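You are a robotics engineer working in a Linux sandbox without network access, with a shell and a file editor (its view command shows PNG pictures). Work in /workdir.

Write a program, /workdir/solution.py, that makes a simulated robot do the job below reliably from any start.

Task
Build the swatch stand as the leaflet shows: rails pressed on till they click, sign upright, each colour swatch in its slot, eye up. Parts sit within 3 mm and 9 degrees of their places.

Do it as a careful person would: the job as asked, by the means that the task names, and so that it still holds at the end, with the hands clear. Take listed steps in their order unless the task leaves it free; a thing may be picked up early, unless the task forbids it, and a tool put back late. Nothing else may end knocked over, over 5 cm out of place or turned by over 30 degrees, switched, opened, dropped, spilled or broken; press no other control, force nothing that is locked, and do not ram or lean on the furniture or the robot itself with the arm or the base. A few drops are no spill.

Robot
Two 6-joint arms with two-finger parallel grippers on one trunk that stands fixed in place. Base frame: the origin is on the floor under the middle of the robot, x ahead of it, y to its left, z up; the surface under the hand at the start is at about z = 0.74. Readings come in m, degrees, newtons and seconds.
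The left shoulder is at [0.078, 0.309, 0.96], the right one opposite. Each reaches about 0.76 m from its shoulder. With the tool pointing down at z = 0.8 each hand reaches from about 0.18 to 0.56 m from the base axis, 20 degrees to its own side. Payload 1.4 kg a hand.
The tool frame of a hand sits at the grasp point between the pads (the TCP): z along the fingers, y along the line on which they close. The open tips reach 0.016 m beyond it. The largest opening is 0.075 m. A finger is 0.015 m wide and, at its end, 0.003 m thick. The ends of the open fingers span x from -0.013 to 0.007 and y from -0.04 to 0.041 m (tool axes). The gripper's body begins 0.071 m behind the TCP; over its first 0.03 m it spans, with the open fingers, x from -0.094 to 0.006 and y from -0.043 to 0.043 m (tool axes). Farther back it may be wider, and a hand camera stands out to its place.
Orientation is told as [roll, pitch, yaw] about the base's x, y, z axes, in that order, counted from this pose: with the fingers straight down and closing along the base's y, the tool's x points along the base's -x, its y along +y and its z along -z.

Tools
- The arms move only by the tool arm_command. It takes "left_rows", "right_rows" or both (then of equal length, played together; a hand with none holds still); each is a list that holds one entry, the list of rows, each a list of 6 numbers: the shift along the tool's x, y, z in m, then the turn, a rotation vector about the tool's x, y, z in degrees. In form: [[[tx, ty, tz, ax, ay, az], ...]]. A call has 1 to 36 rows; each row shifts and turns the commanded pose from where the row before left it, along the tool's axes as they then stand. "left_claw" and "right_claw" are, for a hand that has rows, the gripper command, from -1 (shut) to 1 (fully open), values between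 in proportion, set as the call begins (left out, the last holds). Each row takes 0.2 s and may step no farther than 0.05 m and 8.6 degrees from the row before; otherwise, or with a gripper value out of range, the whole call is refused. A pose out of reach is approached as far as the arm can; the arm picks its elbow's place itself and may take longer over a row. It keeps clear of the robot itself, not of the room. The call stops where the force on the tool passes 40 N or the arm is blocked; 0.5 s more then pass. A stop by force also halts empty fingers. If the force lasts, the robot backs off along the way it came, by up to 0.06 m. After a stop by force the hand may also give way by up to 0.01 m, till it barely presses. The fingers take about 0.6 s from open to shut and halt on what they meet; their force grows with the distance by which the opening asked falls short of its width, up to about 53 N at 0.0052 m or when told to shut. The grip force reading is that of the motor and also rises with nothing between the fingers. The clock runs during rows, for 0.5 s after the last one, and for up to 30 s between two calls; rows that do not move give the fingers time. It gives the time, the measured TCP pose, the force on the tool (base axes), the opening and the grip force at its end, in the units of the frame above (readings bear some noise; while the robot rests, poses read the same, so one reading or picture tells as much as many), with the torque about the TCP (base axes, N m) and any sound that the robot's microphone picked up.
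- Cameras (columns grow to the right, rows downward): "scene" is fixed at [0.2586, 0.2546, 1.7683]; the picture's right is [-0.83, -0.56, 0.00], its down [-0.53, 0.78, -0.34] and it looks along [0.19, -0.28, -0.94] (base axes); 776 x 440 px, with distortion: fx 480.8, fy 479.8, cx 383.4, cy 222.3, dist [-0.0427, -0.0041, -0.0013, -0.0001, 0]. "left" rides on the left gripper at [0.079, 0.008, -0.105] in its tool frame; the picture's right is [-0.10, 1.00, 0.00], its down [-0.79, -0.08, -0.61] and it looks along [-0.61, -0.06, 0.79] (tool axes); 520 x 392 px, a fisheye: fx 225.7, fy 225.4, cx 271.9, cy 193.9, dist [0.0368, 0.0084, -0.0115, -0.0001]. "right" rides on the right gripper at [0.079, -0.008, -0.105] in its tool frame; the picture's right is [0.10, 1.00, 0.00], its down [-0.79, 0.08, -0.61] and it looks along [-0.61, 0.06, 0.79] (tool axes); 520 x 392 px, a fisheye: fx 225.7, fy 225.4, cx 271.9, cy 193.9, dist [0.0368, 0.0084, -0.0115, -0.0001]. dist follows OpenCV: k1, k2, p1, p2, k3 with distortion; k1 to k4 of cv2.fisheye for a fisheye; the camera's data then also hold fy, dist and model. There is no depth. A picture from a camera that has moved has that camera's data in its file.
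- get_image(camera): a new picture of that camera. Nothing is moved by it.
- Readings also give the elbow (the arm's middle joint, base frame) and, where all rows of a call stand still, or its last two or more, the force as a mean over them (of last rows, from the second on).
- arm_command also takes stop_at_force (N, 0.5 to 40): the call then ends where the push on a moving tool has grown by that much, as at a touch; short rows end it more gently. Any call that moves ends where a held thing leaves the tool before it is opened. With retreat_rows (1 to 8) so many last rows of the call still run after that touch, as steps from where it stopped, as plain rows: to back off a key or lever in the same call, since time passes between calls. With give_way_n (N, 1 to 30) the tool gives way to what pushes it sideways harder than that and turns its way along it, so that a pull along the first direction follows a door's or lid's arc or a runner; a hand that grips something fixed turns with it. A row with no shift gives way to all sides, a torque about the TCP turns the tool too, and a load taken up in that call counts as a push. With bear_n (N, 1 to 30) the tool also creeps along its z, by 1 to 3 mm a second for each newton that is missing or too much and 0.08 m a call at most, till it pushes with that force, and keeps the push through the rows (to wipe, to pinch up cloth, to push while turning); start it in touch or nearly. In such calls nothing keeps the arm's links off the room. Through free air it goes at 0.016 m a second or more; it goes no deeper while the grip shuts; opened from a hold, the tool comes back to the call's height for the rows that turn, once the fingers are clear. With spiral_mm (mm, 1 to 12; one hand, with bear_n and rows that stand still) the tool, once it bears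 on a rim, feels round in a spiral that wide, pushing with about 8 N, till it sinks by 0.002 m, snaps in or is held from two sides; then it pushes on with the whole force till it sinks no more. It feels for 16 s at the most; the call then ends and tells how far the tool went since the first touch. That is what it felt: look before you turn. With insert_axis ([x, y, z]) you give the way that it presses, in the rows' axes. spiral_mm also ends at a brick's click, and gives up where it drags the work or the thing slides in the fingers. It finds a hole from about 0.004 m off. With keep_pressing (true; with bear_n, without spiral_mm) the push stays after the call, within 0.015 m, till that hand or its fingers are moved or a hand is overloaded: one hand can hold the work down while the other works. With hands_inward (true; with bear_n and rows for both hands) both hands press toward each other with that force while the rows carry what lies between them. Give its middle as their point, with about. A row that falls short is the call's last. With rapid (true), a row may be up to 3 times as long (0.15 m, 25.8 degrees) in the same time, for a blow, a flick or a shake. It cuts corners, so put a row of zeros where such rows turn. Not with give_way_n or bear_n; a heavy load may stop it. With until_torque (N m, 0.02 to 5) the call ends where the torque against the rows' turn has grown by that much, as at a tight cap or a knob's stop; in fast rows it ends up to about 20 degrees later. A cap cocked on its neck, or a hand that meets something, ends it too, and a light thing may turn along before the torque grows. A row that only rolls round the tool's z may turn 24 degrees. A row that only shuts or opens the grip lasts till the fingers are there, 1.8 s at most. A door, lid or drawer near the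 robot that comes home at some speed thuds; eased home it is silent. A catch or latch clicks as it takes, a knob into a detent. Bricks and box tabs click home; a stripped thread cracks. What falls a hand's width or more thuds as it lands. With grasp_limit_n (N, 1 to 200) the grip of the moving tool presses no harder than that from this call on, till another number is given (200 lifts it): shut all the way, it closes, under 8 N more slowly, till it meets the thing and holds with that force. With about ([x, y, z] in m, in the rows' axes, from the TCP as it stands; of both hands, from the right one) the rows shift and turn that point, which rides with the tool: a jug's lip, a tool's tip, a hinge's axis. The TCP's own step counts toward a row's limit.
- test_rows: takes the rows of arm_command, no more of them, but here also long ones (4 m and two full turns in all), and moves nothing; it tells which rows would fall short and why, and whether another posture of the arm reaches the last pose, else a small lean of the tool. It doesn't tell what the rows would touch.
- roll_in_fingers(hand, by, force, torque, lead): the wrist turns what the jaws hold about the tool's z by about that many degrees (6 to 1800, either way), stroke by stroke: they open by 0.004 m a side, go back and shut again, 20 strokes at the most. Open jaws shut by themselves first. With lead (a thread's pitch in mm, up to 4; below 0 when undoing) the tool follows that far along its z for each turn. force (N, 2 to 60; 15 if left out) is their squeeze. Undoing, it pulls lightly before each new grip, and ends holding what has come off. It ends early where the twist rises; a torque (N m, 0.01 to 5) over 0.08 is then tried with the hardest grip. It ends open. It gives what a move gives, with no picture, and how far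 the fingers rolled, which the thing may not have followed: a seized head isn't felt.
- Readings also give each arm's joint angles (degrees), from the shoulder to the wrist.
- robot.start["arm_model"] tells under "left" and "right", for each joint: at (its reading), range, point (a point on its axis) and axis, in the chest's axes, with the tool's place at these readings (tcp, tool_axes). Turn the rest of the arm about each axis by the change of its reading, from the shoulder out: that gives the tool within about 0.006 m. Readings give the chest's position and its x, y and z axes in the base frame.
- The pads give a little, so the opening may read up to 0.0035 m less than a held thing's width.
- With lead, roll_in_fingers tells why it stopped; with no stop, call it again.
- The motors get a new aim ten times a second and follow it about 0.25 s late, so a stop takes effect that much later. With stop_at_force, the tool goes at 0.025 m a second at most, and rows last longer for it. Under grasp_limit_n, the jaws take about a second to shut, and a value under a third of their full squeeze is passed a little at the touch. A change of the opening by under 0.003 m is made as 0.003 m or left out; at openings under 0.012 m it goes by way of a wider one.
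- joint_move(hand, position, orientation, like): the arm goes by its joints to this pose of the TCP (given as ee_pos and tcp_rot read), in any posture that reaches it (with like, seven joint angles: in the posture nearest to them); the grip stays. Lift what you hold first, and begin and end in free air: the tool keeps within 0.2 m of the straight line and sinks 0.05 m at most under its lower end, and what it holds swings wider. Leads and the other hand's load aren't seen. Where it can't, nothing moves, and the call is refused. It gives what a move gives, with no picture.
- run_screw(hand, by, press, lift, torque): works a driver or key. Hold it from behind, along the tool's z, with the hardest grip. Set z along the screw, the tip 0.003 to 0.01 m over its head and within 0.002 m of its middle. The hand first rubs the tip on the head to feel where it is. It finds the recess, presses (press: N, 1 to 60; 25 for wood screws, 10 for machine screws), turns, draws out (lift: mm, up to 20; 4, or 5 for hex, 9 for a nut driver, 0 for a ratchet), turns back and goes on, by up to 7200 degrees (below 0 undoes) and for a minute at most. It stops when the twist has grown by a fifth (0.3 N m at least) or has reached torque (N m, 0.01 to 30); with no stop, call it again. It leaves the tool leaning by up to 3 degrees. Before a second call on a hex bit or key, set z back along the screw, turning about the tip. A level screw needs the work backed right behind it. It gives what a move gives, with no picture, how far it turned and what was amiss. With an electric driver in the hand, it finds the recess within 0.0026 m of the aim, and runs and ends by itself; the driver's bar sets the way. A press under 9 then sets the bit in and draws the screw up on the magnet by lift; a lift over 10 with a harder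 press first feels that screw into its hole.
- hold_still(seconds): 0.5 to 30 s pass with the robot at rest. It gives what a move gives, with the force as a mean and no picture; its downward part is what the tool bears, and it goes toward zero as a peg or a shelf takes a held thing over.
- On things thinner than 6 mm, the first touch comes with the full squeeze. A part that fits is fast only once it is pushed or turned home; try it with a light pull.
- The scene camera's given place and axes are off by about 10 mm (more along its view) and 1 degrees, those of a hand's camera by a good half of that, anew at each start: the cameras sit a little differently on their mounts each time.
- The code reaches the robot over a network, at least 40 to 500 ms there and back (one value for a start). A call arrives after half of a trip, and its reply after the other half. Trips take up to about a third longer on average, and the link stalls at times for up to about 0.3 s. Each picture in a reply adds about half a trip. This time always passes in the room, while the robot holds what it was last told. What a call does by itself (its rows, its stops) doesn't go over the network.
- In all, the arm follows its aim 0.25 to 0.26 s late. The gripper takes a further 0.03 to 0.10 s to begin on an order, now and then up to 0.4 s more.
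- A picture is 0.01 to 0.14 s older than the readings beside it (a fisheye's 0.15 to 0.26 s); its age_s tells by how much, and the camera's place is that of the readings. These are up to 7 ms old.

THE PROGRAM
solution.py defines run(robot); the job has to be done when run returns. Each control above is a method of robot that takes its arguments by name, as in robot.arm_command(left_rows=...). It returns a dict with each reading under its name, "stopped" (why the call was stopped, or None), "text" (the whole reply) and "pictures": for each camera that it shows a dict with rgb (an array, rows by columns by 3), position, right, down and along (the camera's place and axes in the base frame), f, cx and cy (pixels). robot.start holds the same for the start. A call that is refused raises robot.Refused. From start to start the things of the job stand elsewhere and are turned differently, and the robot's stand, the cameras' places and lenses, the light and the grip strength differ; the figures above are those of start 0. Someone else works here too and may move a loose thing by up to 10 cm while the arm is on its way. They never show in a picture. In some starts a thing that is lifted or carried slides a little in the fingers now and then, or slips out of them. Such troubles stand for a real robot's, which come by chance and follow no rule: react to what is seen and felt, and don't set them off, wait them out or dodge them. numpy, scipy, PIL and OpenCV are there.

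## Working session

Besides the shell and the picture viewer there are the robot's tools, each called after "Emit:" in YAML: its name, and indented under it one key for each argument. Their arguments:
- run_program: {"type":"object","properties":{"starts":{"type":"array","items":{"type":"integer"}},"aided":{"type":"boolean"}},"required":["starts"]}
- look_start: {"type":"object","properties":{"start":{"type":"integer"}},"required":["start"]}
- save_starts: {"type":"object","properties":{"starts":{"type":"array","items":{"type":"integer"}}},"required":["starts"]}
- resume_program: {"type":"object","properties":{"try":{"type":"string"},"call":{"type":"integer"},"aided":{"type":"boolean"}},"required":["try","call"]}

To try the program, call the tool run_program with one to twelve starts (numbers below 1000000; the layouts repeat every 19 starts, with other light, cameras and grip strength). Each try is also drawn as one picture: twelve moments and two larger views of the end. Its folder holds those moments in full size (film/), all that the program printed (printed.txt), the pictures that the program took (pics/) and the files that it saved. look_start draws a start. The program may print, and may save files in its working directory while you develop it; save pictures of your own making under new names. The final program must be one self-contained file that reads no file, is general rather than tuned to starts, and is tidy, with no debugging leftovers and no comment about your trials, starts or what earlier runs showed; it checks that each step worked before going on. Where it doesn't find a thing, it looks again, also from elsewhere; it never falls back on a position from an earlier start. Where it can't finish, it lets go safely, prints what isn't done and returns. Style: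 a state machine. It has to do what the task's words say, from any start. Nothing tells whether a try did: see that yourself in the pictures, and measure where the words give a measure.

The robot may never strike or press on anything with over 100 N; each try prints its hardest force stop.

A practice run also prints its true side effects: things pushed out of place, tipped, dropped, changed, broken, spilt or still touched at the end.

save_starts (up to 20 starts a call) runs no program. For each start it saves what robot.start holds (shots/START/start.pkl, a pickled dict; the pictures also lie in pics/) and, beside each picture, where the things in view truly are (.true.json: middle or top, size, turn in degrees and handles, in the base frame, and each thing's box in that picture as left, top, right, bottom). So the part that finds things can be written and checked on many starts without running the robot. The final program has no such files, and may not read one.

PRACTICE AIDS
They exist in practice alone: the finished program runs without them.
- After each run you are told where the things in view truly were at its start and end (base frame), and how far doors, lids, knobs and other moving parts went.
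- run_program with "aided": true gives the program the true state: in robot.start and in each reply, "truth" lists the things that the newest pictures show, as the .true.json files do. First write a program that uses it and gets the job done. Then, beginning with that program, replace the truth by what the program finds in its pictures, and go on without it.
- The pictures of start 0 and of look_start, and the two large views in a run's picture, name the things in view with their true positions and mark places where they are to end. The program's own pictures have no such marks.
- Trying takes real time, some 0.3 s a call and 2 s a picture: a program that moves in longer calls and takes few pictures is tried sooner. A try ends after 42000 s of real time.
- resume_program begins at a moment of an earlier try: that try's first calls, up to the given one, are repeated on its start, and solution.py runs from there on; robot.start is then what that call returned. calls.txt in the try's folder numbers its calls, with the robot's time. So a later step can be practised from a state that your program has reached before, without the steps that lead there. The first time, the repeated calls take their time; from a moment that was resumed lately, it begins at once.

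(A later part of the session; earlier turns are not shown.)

```bash
cd /workdir; cat src/c_job.py
```

```text
from b_rig import *

# ---------------------------------------------------------------- the job

LEAN = 20
WORK_X, WORK_YAW = 375, 180
ON_LEVEL = spread((5, 5, 0.3), (0.1, 0.1, 3))
PUSHED = spread((1.5, 1.5, 0), (0, 0, 0.6))
IN_SLOT = spread((0.5, 0.3, 0.2), (2.5, 0.5, 1))
IN_JAWS = spread((1.0, 0.15, 1.0), (0.5, 1.0, 0.5))
CLICKED = spread(0.4, (0.5, 0.1, 0.15))
LET_GO = spread((0.6, 0.4, 3), (3, 1, 1))
GIVER_X, HAND_OVER_X, HAND_OVER_Z = 55, 420, 900
COLOUR_NAMES = [name for row in ROWS.values() for name in row]


def resting_poses(rail, centre, yaws):
    """A rail standing and lying on either side, for each yaw."""
    rests = [np.eye(4)] + [pose((0, side * rail.height / 2, 11), rx(90 * side)) for side in (-1, 1)]
    return [[pose(centre, rz(yaw)) @ rest for yaw in yaws] for rest in rests]


def lying(part):
    return abs(part.T[2, 2]) < 0.7


def rest_frame(part):
    """A frame under the middle of a resting part (in its own axes, z up), and its width and height there."""
    if not lying(part):
        return np.eye(4), part.width, part.height
    side = np.sign(part.T[2, 1])
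    return pose((0, -side * part.width / 2, part.height / 2), rx(-90 * side)), part.height, part.width


def side_room(points, bodies):
    """Least level distance from the points to anything that rises above them."""
    least = 25.0
    for body in bodies:
        local = apply(inv(body.T), points)[:, None]
        out = np.maximum(body.low - local, local - body.high)
        gaps = np.linalg.norm(np.maximum(out[..., :2], 0), axis=2) + np.minimum(out[..., :2].max(2), 0)
        least = min(least, np.where(out[..., 2] < 0, gaps, least).min())
    return least


class Grasp:
    """A tool pose T in a part's axes, with the way back from it and the width that the jaws will meet."""

    def __init__(self, arm, part, T, back, width, poor):
        self.arm, self.part, self.T, self.back, self.width, self.poor = arm, part, T, back, width, poor
        self.opening = None

    def before(self, step):
        return self.part.T @ shifted(self.T, self.back * step)


class Job(Rig):
    def __init__(self, robot):
        super().__init__(robot)
        self.plinth, self.sign = make_plinth(self.belief), make_sign(self.belief)
        self.trays = {arm: make_tray(self.belief) for arm in self.arms}
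        self.rails = {name: make_rail(self.belief, name) for name in ("low", "middle", "high")}
        self.swatches = [make_swatch(self.belief) for _ in COLOUR_NAMES]
        self.views, self.colours, self.todo, self.arm = {}, [], [], None

    def park(self, arm):
        place = tool_pose((330, 340 * arm.side, 930), 0, 10)
        if distance(arm.T, place)[0] > 25:
            self.travel(arm, place)

    def with_parts(self, holder):
        """A tray or the plinth, and everything that sits in it."""
        return [holder] + [part for body in self.scene if body.parent is holder for part in self.with_parts(body)]

    def calibrate(self):
        for arm in self.arms:
            self.move(arm, tool_pose((310, 330 * arm.side, 900), 0, 0), opening=75)
            for opening in (75, 30):
                self.grip(arm, opening)
                view = self.look(arm)
                fit(view, [arm], lambda: Marks.on_fingers(view), 0.4)
        return self.find_trays

    def find_trays(self):
        for arm, tray in self.trays.items():
            self.move(arm, tool_pose((430, 300 * arm.side, 970), 0, 15), opening=75)
            poses = [pose((545, 305 * arm.side, TABLE_Z), rz(yaw)) for yaw in range(-15, 16, 3)]
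            view = self.look(arm)
            if not hunt([view], tray, [], poses, grid(100, 160, 5, 5), ON_LEVEL, 0.85, bonus=swatch_contrast):
                raise Trouble("tray not found")
            swatches = self.swatches[len(self.colours):][:len(TRAY_PLACES)]
            for swatch, place in zip(swatches, TRAY_PLACES):
                swatch.put(tray, pose((*place, TRAY_FLOOR), rz(-90)), IN_SLOT[[1, 0, 2, 4, 3, 5]])
                self.colours.append(face_colour(view, swatch))
            for swatch, name in zip(self.swatches, name_colours(self.colours, COLOUR_NAMES)):
                swatch.name, swatch.colour[:] = name + " swatch", COLOURS[name]
            self.note([s.name for s in swatches], np.array(self.colours[-6:]).round().tolist())
            self.scene += [tray, *swatches]
            self.views[tray] = []
            for spot, yaw in ((None, 0), ((-45, 10, 150), 70), ((-45, -10, 150), -70)):
                if spot:
                    self.move(arm, tool_pose(apply(tray.T, spot), yaw, 10))
                    view = self.look(arm)
                if self.see(view, *self.with_parts(tray)):
                    view.camera = Pin(tray, view.camera.T)
                    self.views[tray].append(view)
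            self.move(arm, tool_pose((330, 340 * arm.side, 930), 0, 10))
        leaflet = make_leaflet(self.belief)
        leaflet.mean = pose(np.mean([tray.T[:3, 3] for tray in self.trays.values()], 0))
        self.unseen.append(leaflet)
        return self.find_parts

    def find_parts(self):
        """Finds the sign and the rails in the pictures of the trays."""
        def sign_score(tray):
            self.sign.put(tray, pose((SIGN_STRIP_X, 0, TRAY_FLOOR), rz(-90)), IN_SLOT[[1, 0, 2, 4, 3, 5]])
            return np.mean([Marks.on_bodies(view, [self.sign], self.scene + [self.sign]).score() for view in self.views[tray]])
        self.note("sign", [sign_score(t) for t in self.trays.values()])
        tray = self.trays[self.arms[1]]
        sign_score(tray)
        tray.box((SIGN_STRIP_X - 7, -95, TRAY_FLOOR), (SIGN_STRIP_X + 7, 95, STRIP_TOP), "tray")
        self.scene.append(self.sign)
        for rail in self.rails.values():
            start, results = self.belief.save(), []
            for tray, views in self.views.items():
                for poses in resting_poses(rail, apply(tray.T, (55, 0, TRAY_FLOOR)), yaw_of(tray.T) + np.arange(-114, -65, 6)):
                    score = hunt(views, rail, self.scene, poses, grid(65, 36, 4, 6, tray.T[:3, :3]), ON_LEVEL, 0.4, tries=2)
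                    results.append((score, self.belief.save()))
                    self.belief.restore(start)
            score, found = max(results, key=lambda result: result[0])
            if not score:
                raise Trouble(rail.name + " not found")
            self.belief.restore(found)
            self.scene.append(rail)
        self.views = {}
        for row, rail in self.rails.items():
            rail.holder, rail.seat = self.plinth, pose((0, RAIL_Y[row], SLAB))
        named = {swatch.name: swatch for swatch in self.swatches}
        self.todo = list(self.rails.values())
        for row, names in ROWS.items():
            for name, x in zip(names, SLOT_X):
                swatch = named[name + " swatch"]
                swatch.holder, swatch.seat = self.rails[row], pose((x, 0, RAIL_HEIGHT[row] - SLOT_DEPTH))
                self.todo.append(swatch)
        self.sign.holder, self.sign.seat = self.plinth, pose((0, RIDGE_Y, RIDGE_TOP - RIDGE_DEPTH))
        self.todo.append(self.sign)
        return self.find_plinth

    def middle(self):
        return np.mean([tray.T[1, 3] for tray in self.trays.values()])

    def find_plinth(self):
        for arm in self.arms:
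            self.move(arm, tool_pose((460, self.middle() + 70 * arm.side, 950), -25 * arm.side, 25))
            view = self.look(arm)
            self.see(view, *self.with_parts(self.trays[arm]))
            if self.plinth not in self.scene:
                poses = [pose((470, self.middle(), TABLE_Z), rz(yaw)) for yaw in range(0, 360, 6)]
                if hunt([view], self.plinth, self.scene, poses, grid(170, 130, 8, 8), ON_LEVEL, 0.55, blur=3):
                    self.scene.append(self.plinth)
            else:
                self.see(view, self.plinth)
            self.park(arm)
        return self.draw_plinth

    def work_pose(self):
        rim = np.array([(x, y, 6) for x in np.linspace(-105, 105, 15) for y in (-92, 92)], float)
        for y in np.linspace(0, self.middle(), 12):
            T = pose((WORK_X, y, TABLE_Z), rz(WORK_YAW))
            if all(np.maximum(*(np.abs(apply(inv(tray.T) @ T, rim))[:, :2] - (127.5, 135)).T).min() > 15 for tray in self.trays.values()):
                break
        return T

    def plinth_way(self):
        start, goal = self.plinth.T, self.work_pose()
        turn = wrap(WORK_YAW - yaw_of(start))
        if abs(turn) < 15 and start[0, 3] < WORK_X + 30:
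            return between(start, goal, 10, 3)
        open_place = pose((WORK_X, self.middle(), TABLE_Z), start[:3, :3])
        turned = pose(open_place[:3, 3], goal[:3, :3])
        return between(start, open_place, 10, 5) + between(open_place, turned, 10, 5) + between(turned, goal, 10, 5)

    def draw_plinth(self):
        shift, angle = distance(self.plinth.T, self.work_pose())
        if shift < 14 and angle < 7:
            return self.pick
        way, plans = self.plinth_way(), []
        for arm, x, yaw, lean, tilt in product(self.arms, (0, -35, 35, -70, 70), (0, 180), (LEAN, 5, 35), (0, -8, 8, -16, 16, -24, 24)):
            grasp = tips_at((x, RIDGE_Y, SLAB + 3.5 + 0.2 * abs(tilt)), yaw, lean, tilt)
            room = min(arm.room(self.plinth.T @ grasp), arm.room(shifted(self.plinth.T @ grasp, 30 * UP)))
            if room < 5:
                continue
            steps = next((k for k, T in enumerate(way) if arm.room(T @ grasp) < 8 or tilt and T[0, 3] < WORK_X + 60), len(way))
            if steps:
                plans.append((min(steps, 25) + 0.3 * steps + 5 * (steps == len(way)) - abs(tilt) - abs(x) / 20 - abs(lean - LEAN) / 10 + min(room, 20) / 10, steps, arm, grasp))
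        if not plans:
            raise Trouble("the plinth is out of reach")
        _, steps, arm, grasp = max(plans, key=lambda plan: plan[0])
        self.note("plan", arm.name, steps, len(way), grasp[:3, 3], grasp[:3, 2])
        back = pose((0, 0, -70))
        self.move(arm, shifted(self.plinth.T @ grasp @ back, 25 * UP), opening=40)
        for height in (25, 0):
            self.see(self.look(arm), self.plinth)
            self.move(arm, shifted(self.plinth.T @ grasp, height * UP), pace=15)
        self.settle(arm, self.plinth.T @ grasp, 1.5, 2)
        self.see(self.look(arm), self.plinth)
        self.grip(arm, 0)
        held = inv(self.plinth.T) @ arm.T
        held[1, 3] = RIDGE_Y
        self.move(arm, *[shifted(T @ held, UP) for T in way[:steps]], pace=15, free=False)
        at = arm.T @ inv(held)
        self.plinth.put(None, pose((*at[:2, 3], TABLE_Z), rz(yaw_of(at))), ON_LEVEL)
        self.grip(arm, 40)
        self.move(arm, shifted(arm.T, 60 * UP))
        self.see(self.look(arm), self.plinth)
        self.park(arm)
        return self.draw_plinth

    def observe(self, arm, part):
        """Takes a picture and fits the things near the hand, then the part. Returns whether that was seen."""
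        view = self.look(arm)
        for holder in (*self.trays.values(), self.plinth):
            if holder is not part and np.linalg.norm((holder.T - arm.T)[:2, 3]) < 200:
                self.see(view, *(body for body in self.with_parts(holder) if body is not part))
        return self.see(view, part)

    def grasps(self, part):
        """Ways to take a part from above, cheapest first: cost, place, bite, yaw, lean and tilt."""
        if part.kind == "rail":
            deepest = min(rest_frame(part)[2] - 3, 22)
            places = dict.fromkeys((-GIVER_X, GIVER_X), 0) if lying(part) else {x: abs(x) / 10 for x in (0, -30, 30, -60, 60)}
        else:
            deepest, places = dict(swatch=14, sign=16)[part.kind], {0: 0}
        return sorted((places[x] + abs(tilt) / 2 + abs(lean - LEAN) / 8 + 12 * (deepest / bite - 1), x, bite, yaw, lean, tilt)
                      for x, bite, yaw, lean, tilt in product(places, np.linspace(deepest, 3, 6), (0, 180), (LEAN, 5, -10), range(-33, 34, 3)))

    def serves(self, arm, part, grasp):
        """Whether a grasp (in the part's axes) suits what comes after it."""
        if lying(part):
            return grasp[0, 3] * grasp[0, 0] < 0 and grasp[2, 1] * arm.side < 0
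        return part.kind == "rail" or (part.holder.T @ grasp)[0, 0] < 0

    def plan_grasp(self, part):
        """The best grasp of a part that is within reach and clear of its neighbours."""
        rest, width, height = rest_frame(part)
        best, least, things = None, np.inf, self.scene + self.unseen
        for (cost, x, bite, yaw, lean, tilt), arm in product(self.grasps(part), self.arms):
            if cost >= least:
                break
            grasp = Grasp(arm, part, rest @ tips_at((x, 0, height - bite), yaw, lean, tilt),
                          rest[:3, :3] @ rz(yaw) @ rx(tilt) @ UP, width, bite < 7 or abs(x) > 30 and not lying(part))
            way = [grasp.before(step) for step in (0, 10, 25)]
            if not self.serves(arm, part, grasp.T) or min(arm.room(way[0]), arm.room(way[2])) < 3:
                continue
            for opening in np.minimum(width + np.array([16, 10, 24]), 75):
                gap = min(clearance(apply(T, gripper_points(opening)), things) for T in way)
                total = cost + 4 * max(0, 2.5 - gap) ** 2 + 0.2 * max(0, 6 - gap) + max(0, 3 - arm.room(way[0]) / 10)
                if gap > 0 and total < least:
                    best, least, grasp.opening, grasp.info = grasp, total, opening, (x, bite, yaw, lean, tilt, gap)
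        if not best:
            raise Trouble("there is no way to take the " + part.name)
        self.note("grasp", part.name, least, best.arm.name, best.opening, np.round(best.info, 1))
        return best

    def close_in(self, grasp, far=60):
        """Brings the open jaws around a part, guided by pictures."""
        arm, part = grasp.arm, grasp.part
        self.travel(arm, self.within_reach(arm, grasp.before(far)), grasp.opening)
        if not self.observe(arm, part):
            raise Trouble(f"the {part.name} is not where it was")
        self.move(arm, grasp.before(25))
        self.observe(arm, part)
        self.settle(arm, grasp.before(25), 2.5, 1)
        self.move(arm, grasp.before(0), pace=10)
        self.observe(arm, part)
        self.settle(arm, grasp.before(0), 1.5, 2)

    def take(self, grasp):
        """Shuts the jaws, which sets the part's faces along their own."""
        arm, part = grasp.arm, grasp.part
        self.grip(arm, 0)
        if not grasp.width - 3 < arm.opening < grasp.width + 6:
            raise Trouble(f"the {part.name} is not between the fingers")
        T = inv(arm.T) @ part.T
        face = T[:3, np.abs(T[1, :3]).argmax()]
        turn = Rotation.align_vectors([(0, 1, 0)], [face * np.sign(face[1])])[0].as_matrix()
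        T = shifted(pose(rotation=turn) @ shifted(T, -TIPS), TIPS)
        T[1, 3] -= apply(T, (0, 0, part.height / 2))[1]
        part.put(arm, T, IN_JAWS)
        arm.held, arm.grip_width = part, grasp.width

    def let_go(self, arm, holder, sigma):
        part, arm.held = arm.held, None
        part.put(holder, inv(holder.T) @ part.T if holder else part.T, sigma)
        self.grip(arm, min(arm.grip_width + 14, 75))

    def pick(self):
        if not self.todo:
            return None
        part = self.todo[0]
        grasp = self.plan_grasp(part)
        arm = self.arm = grasp.arm
        self.park(self.other(arm))
        self.close_in(grasp)
        self.take(grasp)
        if grasp.poor:
            return self.pull_free
        start, was_lying = arm.T, lying(part)
        self.move(arm, self.within_reach(arm, shifted(start, 18 * UP)), pace=6, free=False)
        self.move(arm, self.within_reach(arm, shifted(start, 65 * UP)))
        self.observe(arm, part)
        return self.hand_over if was_lying else self.carry

    def pull_free(self):
        """Slides a rail that is hemmed in to where the fingers have room beside it."""
        arm, part = self.arm, self.arm.held
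        sides = apply(part.T, [(x, y, 5) for x in np.linspace(-99, 99, 23) for y in (-11, 11)])
        shifts = [arm.T[:3, 1] * (1, 1, 0) * step for step in (-30, -20, -12, 12, 20, 30)]
        things = [body for body in self.obstacles(arm)]
        shift = max(shifts, key=lambda shift: min(side_room(sides + shift * share, things) + 30 * (1 - share) for share in (0.4, 0.7, 1)))
        self.move(arm, shifted(arm.T, shift), pace=6, free=False)
        self.let_go(arm, None, ON_LEVEL)
        self.move(arm, self.within_reach(arm, shifted(arm.T, 50 * UP)))
        self.observe(arm, part)
        return self.pick

    def hand_over(self):
        """Turns a rail that lay on its side halfway up and lets the other hand take it by its faces."""
        giver, taker, rail = self.arm, self.other(self.arm), self.arm.held
        along = np.sign(rail.mean[0, 0])
        place = pose((HAND_OVER_X, 0, HAND_OVER_Z), rx(45 * giver.side) @ rz(180 if along > 0 else 0))
        self.travel(giver, place @ inv(rail.mean))
        self.observe(giver, rail)
        grasp = Grasp(taker, rail, tips_at((-8 * along * -1, 0, rail.height - min(rail.height - 3, 20)), 180 if along > 0 else 0, LEAN), UP, rail.width, False)
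        grasp.opening = rail.width + 20
        self.close_in(grasp, 70)
        self.take(grasp)
        giver.held = None
        self.grip(giver, min(giver.grip_width + 24, 75))
        self.move(giver, giver.T @ pose((0, 0, -40)), giver.T @ pose((0, 0, -90)), pace=15)
        self.park(giver)
        self.observe(taker, rail)
        self.arm = taker
        return self.carry

    def over_seat(self, part, height):
        """The tool pose that holds a part this far above its seat."""
        return part.holder.T @ shifted(part.seat, height * UP) @ inv(part.mean)

    def offset(self, part):
        """Shift (mm) and turn (degrees) of a part from its seat, in its holder's axes."""
        step = difference(part.seat, inv(part.holder.T) @ part.T)
        return np.r_[step[:3], np.degrees(step[3:])]

    def carry(self):
        arm, part = self.arm, self.arm.held
        if part.kind == "rail" and self.over_seat(part, 0)[0, 0] > 0:
            part.seat = part.seat @ pose(rotation=rz(180))
        self.travel(arm, self.over_seat(part, part.depth + 55))
        self.observe(arm, part)
        self.move(arm, self.over_seat(part, part.depth + 15))
        self.observe(arm, part)
        return self.insert

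    def insert(self):
        arm, part = self.arm, self.arm.held
        for _ in range(4):
            self.move(arm, self.over_seat(part, part.depth + 3))
            self.observe(arm, part)
            self.note("off", self.offset(part))
            if np.all(np.abs(self.offset(part)[:2]) < (1.0, 0.6)):
                break
        self.move(arm, self.over_seat(part, -2), pace=3, free=False)
        self.note("in", self.offset(part))
        for radius in (1.5, 2.5, 3.5):
            if self.offset(part)[2] < part.depth - 5:
                break
            low = self.over_seat(part, 1)
            self.move(arm, *[shifted(low, rz(angle)[:, 1] * radius) for angle in range(0, 541, 45)], low, free=False)
            self.note("wiggled", self.offset(part))
        self.plinth.loosen(PUSHED)
        if self.offset(part)[2] > part.depth - 5:
            raise Trouble(f"the {part.name} does not go in")
        return self.press if part.kind == "rail" else self.release

    def press(self):
        arm, clicks = self.arm, self.clicks
        for force in (29, 37):
            self.push(arm, [*np.linspace(5, force, 7), force, force, force / 2, 2])
            if self.clicks > clicks:
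                return self.release
        raise Trouble(f"the {arm.held.name} does not click")

    def release(self):
        arm, part = self.arm, self.arm.held
        self.move(arm, self.over_seat(part, 0), free=False)
        self.let_go(arm, part.holder, IN_SLOT)
        if part.kind == "rail":
            part.put(part.holder, part.seat, CLICKED)
        else:
            part.put(part.holder, part.seat, LET_GO)
        self.move(arm, shifted(arm.T, 45 * UP), pace=15)
        return self.check

    def check(self):
        arm, part = self.arm, self.todo[0]
        self.travel(arm, self.within_reach(arm, looking_at(apply(part.T, (0, 0, part.height)), -45)))
        seen = self.observe(arm, part)
        self.note("left", seen, self.offset(part))
        if not seen or np.any(np.abs(self.offset(part)) > (2.2, 2.2, 2.2, 8.5, 5, 5)):
            raise Trouble(f"the {part.name} is not in its place")
        self.todo.remove(part)
        return self.pick

    def note(self, *words):
        pass

    def run(self, state=None):
        state = state or self.calibrate
        while state:
            state = self.step(state)

    def step(self, state):
        return state()
```

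```bash
cd /workdir; cat dev/devw.py dev/fake.py dev/pv.py dev/rp.py dev/q3.py
```

```text
"""development wrapper: logs calls, fits and checkpoints"""
import sys,os,time,pickle,json,traceback,glob
os.environ['OMP_NUM_THREADS']=os.environ['OPENBLAS_NUM_THREADS']='1'
sys.path[:0]=['/workdir/src','/workdir/dev']
import a_base,b_rig,c_job
from c_job import *
cv2.setNumThreads(1)
np.set_printoptions(precision=1,suppress=True,linewidth=220)
N=[0];LAST=[None];JOB=[None];IM={}
def say(*a):
    with open('say.txt','a') as f: print(*[round(float(x),2) if isinstance(x,(float,np.floating)) else x for x in a],file=f)
class Proxy:
    def __init__(s,robot): s.robot=robot;s.start=robot.start;s.Refused=robot.Refused
    def __getattr__(s,name):
        def f(**kw):
            r=getattr(s.robot,name)(**kw);N[0]+=1;LAST[0]=r
            rec={k:v for k,v in r.items() if k!='pictures'}
            if 'pictures' in r and r['pictures']:
                rec['pictures']={c:{**p,'rgb':cv2.imencode('.jpg',p['rgb'],[1,97,cv2.IMWRITE_JPEG_SAMPLING_FACTOR,cv2.IMWRITE_JPEG_SAMPLING_FACTOR_444])[1]} for c,p in r['pictures'].items()}
            with open('calls.pk','ab') as g: pickle.dump((N[0],name,kw,rec),g)
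            return r
        return f
def overlay(view,marks,tag,q):
    n=getattr(view,'n',N[0])
    with open('marks.pk','ab') as g: pickle.dump((n,tag,q,marks.pixels.astype(np.float32),marks.agreement(marks.pixels).astype(np.float16) if len(marks) else []),g)
_fit=a_base.fit;_hunt=a_base.hunt;depth=[0]
def fit(view,frames,mk,need,**k):
    rel=[inv(view.arm.T)@f.T for f in frames];R=view.arm.T[:3,:3]
    q=_fit(view,frames,mk,need,**k)
    if not depth[0]:
        for f,A in list(zip(frames,rel))[:1]:
            d=difference(A,inv(view.arm.T)@f.T);m=mk();say('   see',getattr(view,'n',N[0]),f.name+'+'*(len(frames)>1),q,'OK' if q>=need else 'FAIL',len(m),'d',R@d[:3],np.degrees(R@d[3:]))
        overlay(view,m,frames[0].name,q)
    return q
def hunt(views,body,scene,*a,**k):
    depth[0]+=1
    try: q=_hunt(views,body,scene,*a,**k)
    finally: depth[0]-=1
    if q: say('   hunt',N[0],body.name,q,body.T[:3,3],yaw_of(body.T),'up',body.T[:3,2])
    if q and len(views)==1: overlay(views[0],Marks.on_bodies(views[0],[body],list({*scene,body})),body.name,q)
    return q
for m in(a_base,b_rig,c_job): m.fit=fit;m.hunt=hunt
class Dev(Job):
    def note(s,*a): say('  #',*a)
    def look(s,arm):
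        v=super().look(arm);v.n=N[0];s.truth=LAST[0].get('truth');return v
    def play(s,arm,commands,opening=None,rest=1,**o):
        s.q0=arm.joints;ok=super().play(arm,commands,opening,rest,**o);r=s.reply
        ex=[l for l in r['text'].split('\n') if l.strip() and not any(l.startswith(k) for k in('time_s','left_','right_','chest','left joints','right joints'))]
        if not getattr(s,'inmove',0) or ex or not ok: say('  ',N[0],arm.name[0],'play',o or '',arm.T[:3,3],'F',r[arm.name+'_force'],'op',arm.opening,r['stopped'] or '',ex or '')
        return ok
    def move(s,arm,*T,**o):
        s.inmove=1;dr,fr=arm.droop.copy(),arm.friction.copy()
        for t in T:
            if arm.room(t)<0: say('   !! unreachable',t[:3,3],arm.inverse(t))
        ok=super().move(arm,*T,**o);s.inmove=0;d=difference(T[-1],arm.T)
        with open('moves.pk','ab') as g: pickle.dump(dict(n=N[0],h=arm.name,q0=s.q0,q=arm.joints,goal=arm.aim(T[-1]),cmd=arm.inverse(arm.command)[0],head=arm.heading,droop=dr,fr=fr,ok=ok,o=o,held=bool(arm.held),mean=arm.mean),g)
        say('  ',N[0],arm.name[0],'to',T[-1][:3,3],'err',d[:3],np.degrees(d[3:]),'F',np.round(s.reply[arm.name+'_force']),'op',arm.opening)
        return ok
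    def step(s,state):
        rb=s.robot;s.robot=None;rp=s.reply;s.reply={k:v for k,v in rp.items() if k!='pictures'}
        vw=s.views;s.views={}
        c=s.__class__;s.__class__=Dev;pickle.dump((s,state.__name__),open(f'ck_{N[0]:04d}_{state.__name__}.pk','wb'));s.robot=rb;s.__class__=c;s.views=vw
        say('==',N[0],state.__name__,'t',s.reply['time_s'],'cpu',time.process_time())
        return super().step(state)
def resume(robot):
    """the checkpoint whose clock matches robot.start, if any"""
    if not os.path.exists('/workdir/dev/resume.txt'): return None
    for f in open('/workdir/dev/resume.txt').read().split():
        for g in glob.glob('/workdir/runs/'+f):
            s,name=pickle.load(open(g,'rb'))
            if robot.start.get('time_s',1)>0:
                N[0]=int(os.path.basename(g).split('_')[1]);return s,name
def run(robot,cls=Dev,first=None):
    p=Proxy(robot);got=resume(robot)
    if got: s,name=got;s.__class__=cls;s.robot=p;state=getattr(s,first or name)
    else: s=cls(p);state=None
    try: s.run(state)
    except Exception: say(traceback.format_exc());print(traceback.format_exc()[-400:])
    for a in s.arms: say(a.name,'off',np.degrees(a.mean[:6]),'sag',np.degrees(a.mean[6:12]),'fr',a.friction,'mount',a.camera.mean[:3,3])
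    say('end',N[0],'t',s.reply['time_s'],'cpu',time.process_time(),'plinth',s.plinth.T[:3,3],yaw_of(s.plinth.T))
"""kinematic stand-in for smoke tests: fake.py layout [max_calls]"""
import sys,os,pickle,json,glob,runpy,shutil;sys.path[:0]=['/workdir/src','/workdir/dev']
os.environ['OMP_NUM_THREADS']=os.environ['OPENBLAS_NUM_THREADS']='1'
from b_rig import *
CS={1:'grey blue purple yellow teal orange'.split(),-1:'red brown green black white pink'.split()}
def truth(s):
    seen={};sw=set()
    for f in sorted(glob.glob(f'/workdir/shots/{s}/pics/*.true.json')):
        d=json.load(open(f));d=d if isinstance(d,list) else d.get('things',d)
        for t in d:
            if t['name']=='colour swatch': sw.add((*t['centre'],t['yaw']))
            else: seen[t['name']]=t
    return seen,np.array(sorted(sw))
class Fake:
    class Refused(Exception): pass
    def __init__(s,n,limit):
        st=pickle.load(open(f'/workdir/shots/{n}/start.pkl','rb'));s.start=s.r=st;s.B=B=Belief();s.arms={h:Arm(h,B,st) for h in('left','right')};s.n=0;s.limit=limit
        seen,sw=truth(n);s.bodies=[];z=np.zeros(6)
        def add(b,T,par=None): b.put(par,T,z);s.bodies.append(b);return b
        t=seen['swatch stand plinth'];s.pl=add(make_plinth(B),pose((*np.array(t['centre'][:2])*1000,740),rz(t['yaw'])))
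        for g in(1,-1):
            w=sw[sw[:,1]*g>0];R=rz(w[0,3]+90);tr=add(make_tray(B),pose(np.r_[w[:,:2].mean(0)*1000,740]+R@(55,0,0),R))
            for c,(x,y) in zip(CS[g],TRAY_PLACES): b=add(make_swatch(B),tr.T@pose((x,y,4),rz(-90)));b.colour[:]=COLOURS[c]
            if g<0: add(make_sign(B),tr.T@pose((100,0,4),rz(-90)));tr.box((92,-100,4),(108,100,17),'tray')
            else: add(make_rail(B,'high'),tr.T@(pose((95,0,4),rz(-90)) if n!=1 else pose((55,-16,15),rz(85)@rx(90))))
        for k in('low','middle'):
            t=seen[k+' rail'];b=make_rail(B,k);T=pose((*np.array(t['centre'][:2])*1000,744),rz(t['yaw']))
            add(b,T if t['tilt']<20 else T@pose((0,b.height/2,11),rx(90)))
        for a in s.arms.values(): a.mean=np.zeros(18);a.cmd=a.reading;a.op=75
    def reply(s,stopped=None,text=''):
        r=dict(s.r,stopped=stopped,text=text,time_s=s.n*1.);r.pop('pictures',None)
        for h,a in s.arms.items():
            r[h+'_ee_pos']=a.cmd[:3,3]/1000;r[h+'_tcp_rot']=Rotation.from_matrix(a.cmd[:3,:3]@TOOL_DOWN).as_euler('xyz',degrees=True);r[h+'_opening']=a.op/1000;a.read(r)
        s.r=r;s.n+=1
        if s.n>s.limit: raise RuntimeError('call limit')
        return r
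    def hold_still(s,seconds): return s.reply()
    def floor(s,b):
        """lowest height at which a held body may have its origin"""
        p=apply(inv(s.pl.T),b.T[:3,3])
        if abs(p[0])>105 or abs(p[1])>92: return 743.9 if b.T[0,3]>400 else 740
        if 'rail' in b.name: return 752
        if b.name=='sign': return 755
        if b.name=='swatch': k=min(RAIL_Y,key=lambda k:abs(RAIL_Y[k]-p[1]));return 752+RAIL_HEIGHT[k]-10
        return 0
    def arm_command(s,**kw):
        text=''
        for h,a in s.arms.items():
            if h+'_rows' not in kw: continue
            rows=kw[h+'_rows'][0];assert 0<len(rows)<=36
            if h+'_claw' in kw:
                op=37.5*(kw[h+'_claw']+1)
                if a.held and op>a.op+1:
                    b=a.held;a.held=None
                    if b.parent is a: b.put(None,shifted(b.T,UP*(s.floor(b)-b.T[2,3])*(b is not s.pl)),np.zeros(6))
                    if b is s.pl: b.mean=pose((*b.T[:2,3],740),rz(yaw_of(b.T)))
                if not a.held:
                    tip=apply(a.T,(2,0,13.5))
                    for b in s.bodies:
                        p=apply(inv(b.T),tip);ins=((p>b.low-1)&(p<b.high+1)).all(1)
                        if b.name!='tray' and ins.any():
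                            w=(b.high-b.low)[ins][-1][np.abs(b.T[:3,:3].T@a.T[:3,1]).argmax()]
                            if op<w<=a.op+1:
                                a.held=b;a.op=w;L=inv(a.T)@b.T
                                if b is not s.pl:
                                    k=np.abs(L[1,:3]).argmax();v=L[:3,k]*np.sign(L[1,k]);c=apply(L,(b.low.min(0)+b.high.max(0))/2)
                                    L=pose((0,0,0),Rotation.align_vectors([(0,1,0)],[v])[0].as_matrix())@shifted(L,-c);L=shifted(L,c*(1,0,1))
                                b.put(a,L,np.zeros(6));break
                    if not a.held: a.op=op
            deep=0
            for r in rows:
                assert np.linalg.norm(r[:3])<=.05 and np.linalg.norm(r[3:])<=8.6,r
                a.cmd=a.cmd@pose(np.array(r[:3])*1000,Rotation.from_rotvec(r[3:],degrees=True).as_matrix())
                assert a.inverse(a.cmd)[1]>-.5 and frame_room(a.cmd)>-5,('reach',a.cmd,a.inverse(a.cmd))
                deep|=a.cmd[2,3]<755 and a.cmd[0,3]<400
            s.reply();s.n-=1
            if a.held:
                if 'rail' in a.held.name and deep: text='heard: snap'
        return s.reply(None,text)
    def get_image(s,camera):
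        a=s.arms[camera];p=dict(s.start['pictures'][camera]);v=View(a,p,[]);px=np.mgrid[0:520,0:260].reshape(2,-1).T.astype(float);R=v.rays(px);eye=a.camera.T[:3,3]
        d,c=cast(s.bodies,eye,R);im=np.zeros((392,520,3),np.uint8);im[:260]=np.clip(c,0,255).reshape(520,260,3).transpose(1,0,2)
        for side in(-1,1):
            for o in(np.vstack([FINGER_OUTER,FINGER_ROOT[:3],FINGER_TIP]),np.vstack([FINGER_ROOT[2:0:-1],FINGER_ROOT[3:],FINGER_INNER])):
                o=np.linspace(o,np.roll(o,-1,0),5,axis=1).reshape(-1,3);cv2.fillPoly(im,[(v.project(v.finger(o,side),a.camera.mean)*16).astype(np.int32)],(70,70,72),cv2.LINE_8,4)
        p['rgb']=cv2.GaussianBlur(im,(0,0),.8);s.n+=1
        return dict(stopped=None,text='',pictures={camera:p})
if __name__=='__main__':
    d=f'/workdir/runs/fake_start{sys.argv[1]}';shutil.rmtree(d,ignore_errors=True);os.makedirs(d);os.chdir(d)
    f=Fake(int(sys.argv[1]),int(sys.argv[2]) if len(sys.argv)>2 else 3000);runpy.run_path('/workdir/solution.py')['run'](f);print('calls',f.n)
"""pv.py run scale cols idx... : logged pictures with fit marks, turned by 180 degrees -> v/a.png ; idx may be n, n:x0,y0,x1,y1 ; -n = no marks"""
import sys,pickle,cv2,numpy as np,glob,os
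from lm import montage
def recs(p):
    out=[]
    if os.path.exists(p):
      with open(p,'rb') as f:
        while 1:
            try: out.append(pickle.load(f))
            except EOFError: break
    return out
def folder(r): return sorted(glob.glob(f'/workdir/runs/{r}'))[-1]
def pics(d):
    return {n:{c:{**p,'rgb':p['rgb']} for c,p in r['pictures'].items()} for n,_,_,r in recs(d+'/calls.pk') if 'pictures' in r}
if __name__=='__main__':
    sc,cols=float(sys.argv[2]),int(sys.argv[3]);ims=[];crop=(40,20,480,280);d=None
    for a in [sys.argv[1]]+sys.argv[4:]:
        if 'start' in a: d=folder(a);P=pics(d);M=recs(d+'/marks.pk');continue
        if ',' in a: crop=tuple(map(int,a.split(',')));continue
        n=abs(int(a));p=list(P[n].values())[0];im=cv2.imdecode(p['rgb'],1)[:,:,::-1]
        im=cv2.resize(((im/255.)**.85*255).astype(np.uint8),None,fx=sc,fy=sc,interpolation=cv2.INTER_CUBIC);t=str(n)
        for k,tag,q,px,ag in M:
            if k==n and a[0]!='-':
                t+=f' {tag[:8]} {q:.2f}'
                for u,g in zip(px,ag): cv2.circle(im,tuple(((u+.5)*sc*16-8).astype(int)),int(6+3*sc),(0,255,0) if g>.4 else (0,0,255),-1,cv2.LINE_AA,4)
        x0,y0,x1,y1=[int(c*sc) for c in crop];im=np.ascontiguousarray(im[y0:y1,x0:x1][::-1,::-1]);cv2.putText(im,t,(5,16),0,.5,(0,255,255),1);ims.append(im)
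    cv2.imwrite('/workdir/v/a.png',montage(ims,cols))
"""replay helpers"""
from pv import *
sys.path.insert(0,'/workdir/src');from c_job import *
import devw;sys.modules['wrap']=devw
np.set_printoptions(precision=2,suppress=True,linewidth=200)
def ck(d,n=None):
    fs=sorted(glob.glob(d+'/ck_*'));fs=[f for f in fs if n is None or int(os.path.basename(f).split('_')[1])<=n];f=fs[-1]
    return pickle.load(open(f,'rb'))[0],int(os.path.basename(f).split('_')[1])
def picture(r,name): p=r['pictures'][name];return {**p,'rgb':cv2.imdecode(p['rgb'],1)}
import sys,glob,re
for d in sorted(glob.glob(f'/workdir/runs/{sys.argv[1]}_start*')):
    L=open(d+'/say.txt').read().split('\n');print(d[-8:])
    print('  ',' '.join(''.join(w[:3]+' ' for w in re.findall(r"'(\w+) swatch",l))+'|' for l in L if "swatch'," in l),[re.findall(r'[-\d.]+\)',l) for l in L if '# sign' in l])
    print('   see',[(l.split()[3]) for l in L if l.startswith('   see') and ('tray' in l or 'plinth' in l)])
    for k in('low','middle','high'):
        H=[l.split(None,4)[4] for l in L if 'hunt' in l and k+' rail' in l];H.sort(reverse=True);print('  ',k,H[0] if H else '', [h.split()[0] for h in H[1:3]])
    print('  ',[l for l in L if l.startswith('end') or 'Error' in l or 'Trouble' in l])
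```

Emit:
run_program:
  starts: [0,3,4,17]

```text
start 0: the program ran to its end; ended at 226 s after 128 calls; force stops 0; side effects: sw high is still touched; picture: runs/014_start0/film.png
truly, at the start (base frame, m): swatch stand plinth middle [0.468, 0.013, 0.753], turned -165.0 degrees; colour swatch middle [0.435, -0.375, 0.769], turned -90.0 degrees; colour swatch middle [0.504, 0.371, 0.769], turned -93.0 degrees; colour swatch middle [0.496, 0.232, 0.769], turned -93.0 degrees; colour swatch middle [0.495, -0.235, 0.769], turned -90.0 degrees; colour swatch middle [0.435, -0.235, 0.769], turned -90.0 degrees; colour swatch middle [0.5, 0.302, 0.769], turned -93.0 degrees; colour swatch middle [0.44, 0.305, 0.769], turned -93.0 degrees; colour swatch middle [0.444, 0.375, 0.769], turned -93.0 degrees; colour swatch middle [0.495, -0.305, 0.769], turned -90.0 degrees; colour swatch middle [0.437, 0.235, 0.769], turned -93.0 degrees; colour swatch middle [0.435, -0.305, 0.769], turned -90.0 degrees; colour swatch middle [0.495, -0.375, 0.769], turned -90.0 degrees; header sign middle [0.62, -0.305, 0.808], turned -90.0 degrees; low rail middle [0.56, 0.298, 0.752], turned -93.0 degrees; middle rail middle [0.555, -0.305, 0.76], turned -90.0 degrees
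truly, at the end (base frame, m): swatch stand plinth middle [0.37, 0.001, 0.753], turned -179.0 degrees; colour swatch middle [0.435, -0.375, 0.769], turned -90.0 degrees; colour swatch middle [0.504, 0.371, 0.769], turned -93.0 degrees; colour swatch middle [0.497, 0.232, 0.769], turned -93.0 degrees; colour swatch middle [0.495, -0.235, 0.769], turned -90.0 degrees; colour swatch middle [0.435, -0.235, 0.769], turned -90.0 degrees; colour swatch middle [0.5, 0.302, 0.769], turned -93.0 degrees; colour swatch middle [0.44, 0.305, 0.769], turned -93.0 degrees; colour swatch middle [0.444, 0.375, 0.769], turned -93.0 degrees; colour swatch middle [0.495, -0.305, 0.769], turned -90.0 degrees; colour swatch middle [0.437, 0.235, 0.769], turned -93.0 degrees; colour swatch middle [0.435, -0.305, 0.769], turned -90.0 degrees; colour swatch middle [0.495, -0.375, 0.769], turned -90.0 degrees; header sign middle [0.62, -0.305, 0.808], turned -90.0 degrees; low rail middle [0.368, 0.063, 0.761], turned -179.0 degrees; middle rail middle [0.369, 0.015, 0.769], turned 1.0 degrees
 "/workdir/src/c_job.py", line 421, in run
    state = self.step(state)
  File "/workdir/dev/devw.py", line 65, in step
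    return super().step(state)
           ~~~~~~~~~~~~^^^^^^^
  File "/workdir/src/c_job.py", line 424, in step
    return state()
  File "/workdir/src/c_job.py", line 383, in insert
    raise Trouble(f"the {part.name} does not go in")
b_rig.Trouble: the high rail does not go in

start 3: the program ran to its end; ended at 258 s after 120 calls; force stops 0; side effects: sw low is still touched; picture: runs/014_start3/film.png
truly, at the start (base frame, m): swatch stand plinth middle [0.523, 0.069, 0.753], turned 37.0 degrees; colour swatch middle [0.435, -0.325, 0.769], turned -90.0 degrees; colour swatch middle [0.495, 0.425, 0.769], turned -90.0 degrees; colour swatch middle [0.495, 0.285, 0.769], turned -90.0 degrees; colour swatch middle [0.495, -0.185, 0.769], turned -90.0 degrees; colour swatch middle [0.435, -0.185, 0.769], turned -90.0 degrees; colour swatch middle [0.495, 0.355, 0.769], turned -90.0 degrees; colour swatch middle [0.435, 0.355, 0.769], turned -90.0 degrees; colour swatch middle [0.435, 0.425, 0.769], turned -90.0 degrees; colour swatch middle [0.495, -0.255, 0.769], turned -90.0 degrees; colour swatch middle [0.435, 0.285, 0.769], turned -90.0 degrees; colour swatch middle [0.435, -0.255, 0.769], turned -90.0 degrees; colour swatch middle [0.495, -0.325, 0.769], turned -90.0 degrees; header sign middle [0.62, -0.255, 0.808], turned -90.0 degrees; low rail middle [0.513, 0.376, 0.752], turned 90.0 degrees; middle rail middle [0.555, -0.255, 0.76], turned -90.0 degrees
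truly, at the end (base frame, m): swatch stand plinth middle [0.376, 0.016, 0.753], turned -179.0 degrees; colour swatch middle [0.435, -0.325, 0.769], turned -90.0 degrees; colour swatch middle [0.495, 0.425, 0.769], turned -90.0 degrees; colour swatch middle [0.495, 0.285, 0.769], turned -90.0 degrees; colour swatch middle [0.495, -0.185, 0.769], turned -90.0 degrees; colour swatch middle [0.435, -0.185, 0.769], turned -90.0 degrees; colour swatch middle [0.495, 0.355, 0.769], turned -90.0 degrees; colour swatch middle [0.435, 0.355, 0.769], turned -90.0 degrees; colour swatch middle [0.435, 0.425, 0.769], turned -90.0 degrees; colour swatch middle [0.495, -0.255, 0.769], turned -90.0 degrees; colour swatch middle [0.435, 0.285, 0.769], turned -90.0 degrees; colour swatch middle [0.435, -0.255, 0.769], turned -90.0 degrees; colour swatch middle [0.495, -0.325, 0.769], turned -90.0 degrees; header sign middle [0.62, -0.255, 0.808], turned -90.0 degrees; low rail middle [0.384, 0.073, 0.77], turned 2.0 degrees; middle rail middle [0.555, -0.255, 0.76], turned -90.0 degrees
e "/workdir/src/c_job.py", line 421, in run
    state = self.step(state)
  File "/workdir/dev/devw.py", line 65, in step
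    return super().step(state)
           ~~~~~~~~~~~~^^^^^^^
  File "/workdir/src/c_job.py", line 424, in step
    return state()
  File "/workdir/src/c_job.py", line 383, in insert
    raise Trouble(f"the {part.name} does not go in")
b_rig.Trouble: the low rail does not go in

start 4: the program ran to its end; ended at 313 s after 155 calls; force stops 0; side effects: sw middle is still touched; picture: runs/014_start4/film.png
truly, at the start (base frame, m): swatch stand plinth middle [0.569, 0.092, 0.753], turned 69.0 degrees; colour swatch middle [0.485, -0.275, 0.769], turned -90.0 degrees; colour swatch middle [0.562, 0.453, 0.769], turned -90.0 degrees; colour swatch middle [0.563, 0.313, 0.769], turned -90.0 degrees; colour swatch middle [0.545, -0.135, 0.769], turned -90.0 degrees; colour swatch middle [0.485, -0.135, 0.769], turned -90.0 degrees; colour swatch middle [0.563, 0.383, 0.769], turned -90.0 degrees; colour swatch middle [0.503, 0.382, 0.769], turned -90.0 degrees; colour swatch middle [0.502, 0.452, 0.769], turned -90.0 degrees; colour swatch middle [0.545, -0.205, 0.769], turned -90.0 degrees; colour swatch middle [0.503, 0.312, 0.769], turned -90.0 degrees; colour swatch middle [0.485, -0.205, 0.769], turned -90.0 degrees; colour swatch middle [0.545, -0.275, 0.769], turned -90.0 degrees; header sign middle [0.67, -0.205, 0.808], turned -90.0 degrees; low rail middle [0.623, 0.383, 0.752], turned -90.0 degrees; middle rail middle [0.615, -0.215, 0.755], turned 77.0 degrees
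truly, at the end (base frame, m): swatch stand plinth middle [0.37, 0.052, 0.753], turned -179.0 degrees; colour swatch middle [0.485, -0.275, 0.769], turned -90.0 degrees; colour swatch middle [0.562, 0.453, 0.769], turned -90.0 degrees; colour swatch middle [0.563, 0.313, 0.769], turned -90.0 degrees; colour swatch middle [0.545, -0.135, 0.769], turned -90.0 degrees; colour swatch middle [0.485, -0.135, 0.769], turned -90.0 degrees; colour swatch middle [0.563, 0.383, 0.769], turned -90.0 degrees; colour swatch middle [0.503, 0.382, 0.769], turned -90.0 degrees; colour swatch middle [0.502, 0.452, 0.769], turned -90.0 degrees; colour swatch middle [0.545, -0.205, 0.769], turned -90.0 degrees; colour swatch middle [0.503, 0.312, 0.769], turned -90.0 degrees; colour swatch middle [0.485, -0.205, 0.769], turned -90.0 degrees; colour swatch middle [0.545, -0.275, 0.769], turned -90.0 degrees; header sign middle [0.67, -0.205, 0.808], turned -90.0 degrees; low rail middle [0.369, 0.114, 0.761], turned -179.0 degrees; middle rail middle [0.38, 0.061, 0.778], turned -179.0 degrees
/workdir/src/c_job.py", line 421, in run
    state = self.step(state)
  File "/workdir/dev/devw.py", line 65, in step
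    return super().step(state)
           ~~~~~~~~~~~~^^^^^^^
  File "/workdir/src/c_job.py", line 424, in step
    return state()
  File "/workdir/src/c_job.py", line 383, in insert
    raise Trouble(f"the {part.name} does not go in")
b_rig.Trouble: the middle rail does not go in

start 17: the program ran to its end; ended at 231 s after 145 calls; force stops 0; side effects: none; picture: runs/014_start17/film.png
truly, at the start (base frame, m): swatch stand plinth middle [0.454, 0.006, 0.753], turned -80.0 degrees; colour swatch middle [0.435, -0.375, 0.769], turned -90.0 degrees; colour swatch middle [0.504, 0.366, 0.769], turned -91.0 degrees; colour swatch middle [0.501, 0.226, 0.769], turned -91.0 degrees; colour swatch middle [0.495, -0.235, 0.769], turned -90.0 degrees; colour swatch middle [0.435, -0.235, 0.769], turned -90.0 degrees; colour swatch middle [0.502, 0.296, 0.769], turned -91.0 degrees; colour swatch middle [0.442, 0.297, 0.769], turned -91.0 degrees; colour swatch middle [0.444, 0.367, 0.769], turned -91.0 degrees; colour swatch middle [0.495, -0.305, 0.769], turned -90.0 degrees; colour swatch middle [0.441, 0.227, 0.769], turned -91.0 degrees; colour swatch middle [0.435, -0.305, 0.769], turned -90.0 degrees; colour swatch middle [0.495, -0.375, 0.769], turned -90.0 degrees; header sign middle [0.62, -0.305, 0.808], turned -90.0 degrees; low rail middle [0.562, 0.295, 0.752], turned -91.0 degrees; middle rail middle [0.524, -0.301, 0.755], turned 92.0 degrees
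truly, at the end (base frame, m): swatch stand plinth middle [0.373, 0.002, 0.753], turned -177.0 degrees; colour swatch middle [0.435, -0.375, 0.769], turned -90.0 degrees; colour swatch middle [0.503, 0.366, 0.769], turned -91.0 degrees; colour swatch middle [0.501, 0.226, 0.769], turned -91.0 degrees; colour swatch middle [0.495, -0.235, 0.769], turned -90.0 degrees; colour swatch middle [0.435, -0.235, 0.769], turned -90.0 degrees; colour swatch middle [0.502, 0.296, 0.769], turned -91.0 degrees; colour swatch middle [0.442, 0.297, 0.769], turned -91.0 degrees; colour swatch middle [0.443, 0.367, 0.769], turned -91.0 degrees; colour swatch middle [0.495, -0.305, 0.769], turned -90.0 degrees; colour swatch middle [0.435, -0.305, 0.769], turned -90.0 degrees; colour swatch middle [0.495, -0.375, 0.769], turned -90.0 degrees; header sign middle [0.62, -0.305, 0.808], turned -90.0 degrees; low rail middle [0.37, 0.064, 0.761], turned -177.0 degrees; middle rail middle [0.372, 0.016, 0.769], turned -177.0 degrees; high rail middle [0.375, -0.032, 0.777], turned -177.0 degrees
step
    return super().step(state)
           ~~~~~~~~~~~~^^^^^^^
  File "/workdir/src/c_job.py", line 424, in step
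    return state()
  File "/workdir/src/c_job.py", line 304, in pick
    self.close_in(grasp)
    ~~~~~~~~~~~~~^^^^^^^
  File "/workdir/src/c_job.py", line 270, in close_in
    raise Trouble(f"the {part.name} is not where it was")
b_rig.Trouble: the white swatch is not where it was
```

```bash
cd /workdir/runs; tail -n 45 014_start0/say.txt | grep -v '^  File\|^    ' | cut -c1-200; echo; tail -n 42 014_start3/say.txt | grep -v '^  File\|^    '| cut -c1-200
```

```text
   see 116 plinth+ 0.85 OK 971 d [0.3 0.1 0.2] [-0.1  0.1  0.1]
   see 116 high rail 0.45 OK 195 d [ 0.  -0.  -0.1] [-0.  0.  0.]
== 116 insert t 205.4 cpu 25.69
   117 l to [372.7 -38.1 803.7] err [ 1.6 -2.5  4.7] [-0.4 -0.4 -0. ] F [ 4. -5. -0.] op 21.6
   see 118 plinth+ 0.85 OK 960 d [-0.  -0.7  0.4] [-0.1  0.   0. ]
   see 118 high rail 0.33 FAIL 195 d [0. 0. 0.] [0. 0. 0.]
  # off [-1.9  2.2 16.2  0.3  0.4 -0. ]
   119 l to [372.8 -38.1 803.8] err [ 2.  -1.5  3.4] [-0.2 -0.3  0. ] F [-3.  2.  2.] op 21.6
   see 120 plinth+ 0.85 OK 961 d [-0.2  0.6 -0.5] [0.1 0.1 0. ]
   see 120 high rail 0.32 FAIL 195 d [0. 0. 0.] [0. 0. 0.]
  # off [-2.3  2.2 16.   0.3  0.4 -0. ]
   121 l to [372.8 -38.1 803.8] err [ 2.  -1.8  4.1] [-0.4 -0.4 -0.1] F [ 0. -1.  4.] op 21.6
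   see 122 plinth+ 0.85 OK 958 d [-0.   0.2 -0.1] [-0.  0.  0.]
   see 122 high rail 0.32 FAIL 195 d [0. 0. 0.] [0. 0. 0.]
  # off [-2.2  2.3 16.2  0.4  0.4 -0.1]
   123 l to [372.9 -38.  803.8] err [ 1.9 -1.7  4. ] [-0.6 -0.4 -0. ] F [-2.  1.  4.] op 21.6
   see 124 plinth+ 0.84 OK 957 d [-0.   0.2 -0.1] [-0.  0.  0.]
   see 124 high rail 0.32 FAIL 195 d [0. 0. 0.] [0. 0. 0.]
  # off [-2.2  2.3 16.1  0.6  0.4 -0. ]
   125 l to [372.9 -38.  789.8] err [ 1.4 -2.2 17.7] [-0.6 -0.5 -0. ] F [-2.  2. 11.] op 21.6
  # in [-1.7  2.7 15.7  0.6  0.5 -0. ]
   126 l to [372.9 -38.  792.8] err [ 4.  -3.1 15.2] [-1.2 -1.  -0.1] F [-0. -1.  7.] op 21.6
  # wiggled [-4.6  4.  16.2  1.2  0.9 -0.1]
   127 l to [372.9 -38.  792.8] err [ 5.5 -4.9 15.3] [-1.2 -1.3  0. ] F [ 1. -2.  6.] op 21.6
  # wiggled [-6.4  5.8 16.3  1.2  1.3 -0. ]
   128 l to [372.9 -38.  792.8] err [ 7.  -6.  15.2] [-1.8 -1.7 -0.2] F [ 2. -2.  6.] op 21.6
  # wiggled [-8.1  7.4 16.2  1.8  1.7 -0.2]
Traceback (most recent call last):
b_rig.Trouble: the high rail does not go in

left off [-0.9  0.2 -0.8 -1.8  1.1  1.7] sag [ 0.   0.3  1.7  4.7  0.7 -0.1] fr [0.1 0.6 0.5 0.6 0.2 0.1] mount [  76.     9.4 -105.5]
right off [-0.8 -0.  -0.3 -0.2 -0.5  0.9] sag [ 0.   0.5  0.9  3.1  1.  -0. ] fr [0.1 0.3 0.2 0.5 0.2 0.2] mount [  79.7  -10.8 -110. ]
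end 128 t 225.8 cpu 26.47 plinth [374.   -3.9 740.3] -179.51

   109 l to [369.9  69.5 794.3] err [-2.1  1.4 -0.4] [-0.1  0.3  0. ] F [-1. -0.  0.] op 21.1
   see 110 plinth 0.87 OK 396 d [1.  0.9 0.3] [-0.   0.   0.4]
   see 110 low rail 0.78 OK 200 d [-0.1  0.   0.1] [-0.  0.  0.]
== 110 insert t 238.8 cpu 56.3
   111 l to [370.2  69.7 782.2] err [-1.   1.7 -0.9] [0.1 0.1 0.2] F [ 0. -1.  2.] op 21.1
   see 112 plinth 0.85 OK 338 d [-0.8 -0.4  0.1] [-0.   0.1  0.1]
   see 112 low rail 0.78 OK 199 d [-0.  0.  0.] [-0.  0.  0.]
  # off [ 0.1 -2.2 11.1 -0.1 -0.   0.1]
   113 l to [369.9  69.5 782.2] err [-1.2 -0.1 -0.5] [-0.2  0.3  0.3] F [-2.  2.  1.] op 21.1
   see 114 plinth 0.86 OK 337 d [-1.  -0.9  0.1] [-0.1  0.1 -0. ]
   see 114 low rail 0.78 OK 199 d [-0.  0.  0.] [-0.  0.  0.]
  # off [ 0.5 -0.8 11.6  0.1 -0.3  0.4]
   115 l to [369.7  69.4 782.2] err [ 1.   0.2 -0.1] [-0.1 -0.2  0.1] F [-0.  0. -0.] op 21.1
   see 116 plinth 0.87 OK 335 d [0.3 0.  0.3] [ 0.  -0.1  0. ]
   see 116 low rail 0.77 OK 199 d [-0.  0.  0.] [-0.  0.  0.]
  # off [-0.9 -0.1 11.6  0.2  0.1  0.1]
   117 l to [369.7  69.3 768.2] err [ 1.  -0.7 12.2] [-0.1 -0.1 -0.1] F [-2.  2.  9.] op 21.1
  # in [-1.   0.7 10.2  0.1  0.1 -0.1]
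   118 l to [369.7  69.3 771.2] err [ 4.4 -2.   9.6] [-0.6 -0.8 -0.2] F [-1. -0.  3.] op 21.1
  # wiggled [-4.6  2.3 10.6  0.6  0.8 -0.2]
   119 l to [369.7  69.3 771.2] err [ 6.3 -4.8  9.9] [-1.  -1.3 -0.3] F [ 0.  0. -1.] op 21.1
  # wiggled [-6.6  5.2 11.   1.   1.3 -0.3]
   120 l to [369.7  69.3 771.2] err [ 8.2 -4.6  9.7] [-0.8 -1.6  0.1] F [ 1. -2.  2.] op 21.1
  # wiggled [-8.6  5.  10.8  0.8  1.6  0.1]
Traceback (most recent call last):
b_rig.Trouble: the low rail does not go in

left off [-0.3  0.6 -0.7  0.4 -1.3  1.3] sag [0.  0.2 0.3 5.7 1.9 0.1] fr [0.1 0.5 0.1 0.1 0.3 0.1] mount [  76.     2.9 -100.4]
right off [-0.4 -0.4  0.1  1.7 -2.5  1.5] sag [0.  1.  2.3 4.8 0.4 0.1] fr [0.2 0.5 0.4 0.4 0.3 0.1] mount [  89.7   -6.6 -117.1]
end 120 t 257.4 cpu 56.75 plinth [372.3   7.4 740.2] -179.2
```

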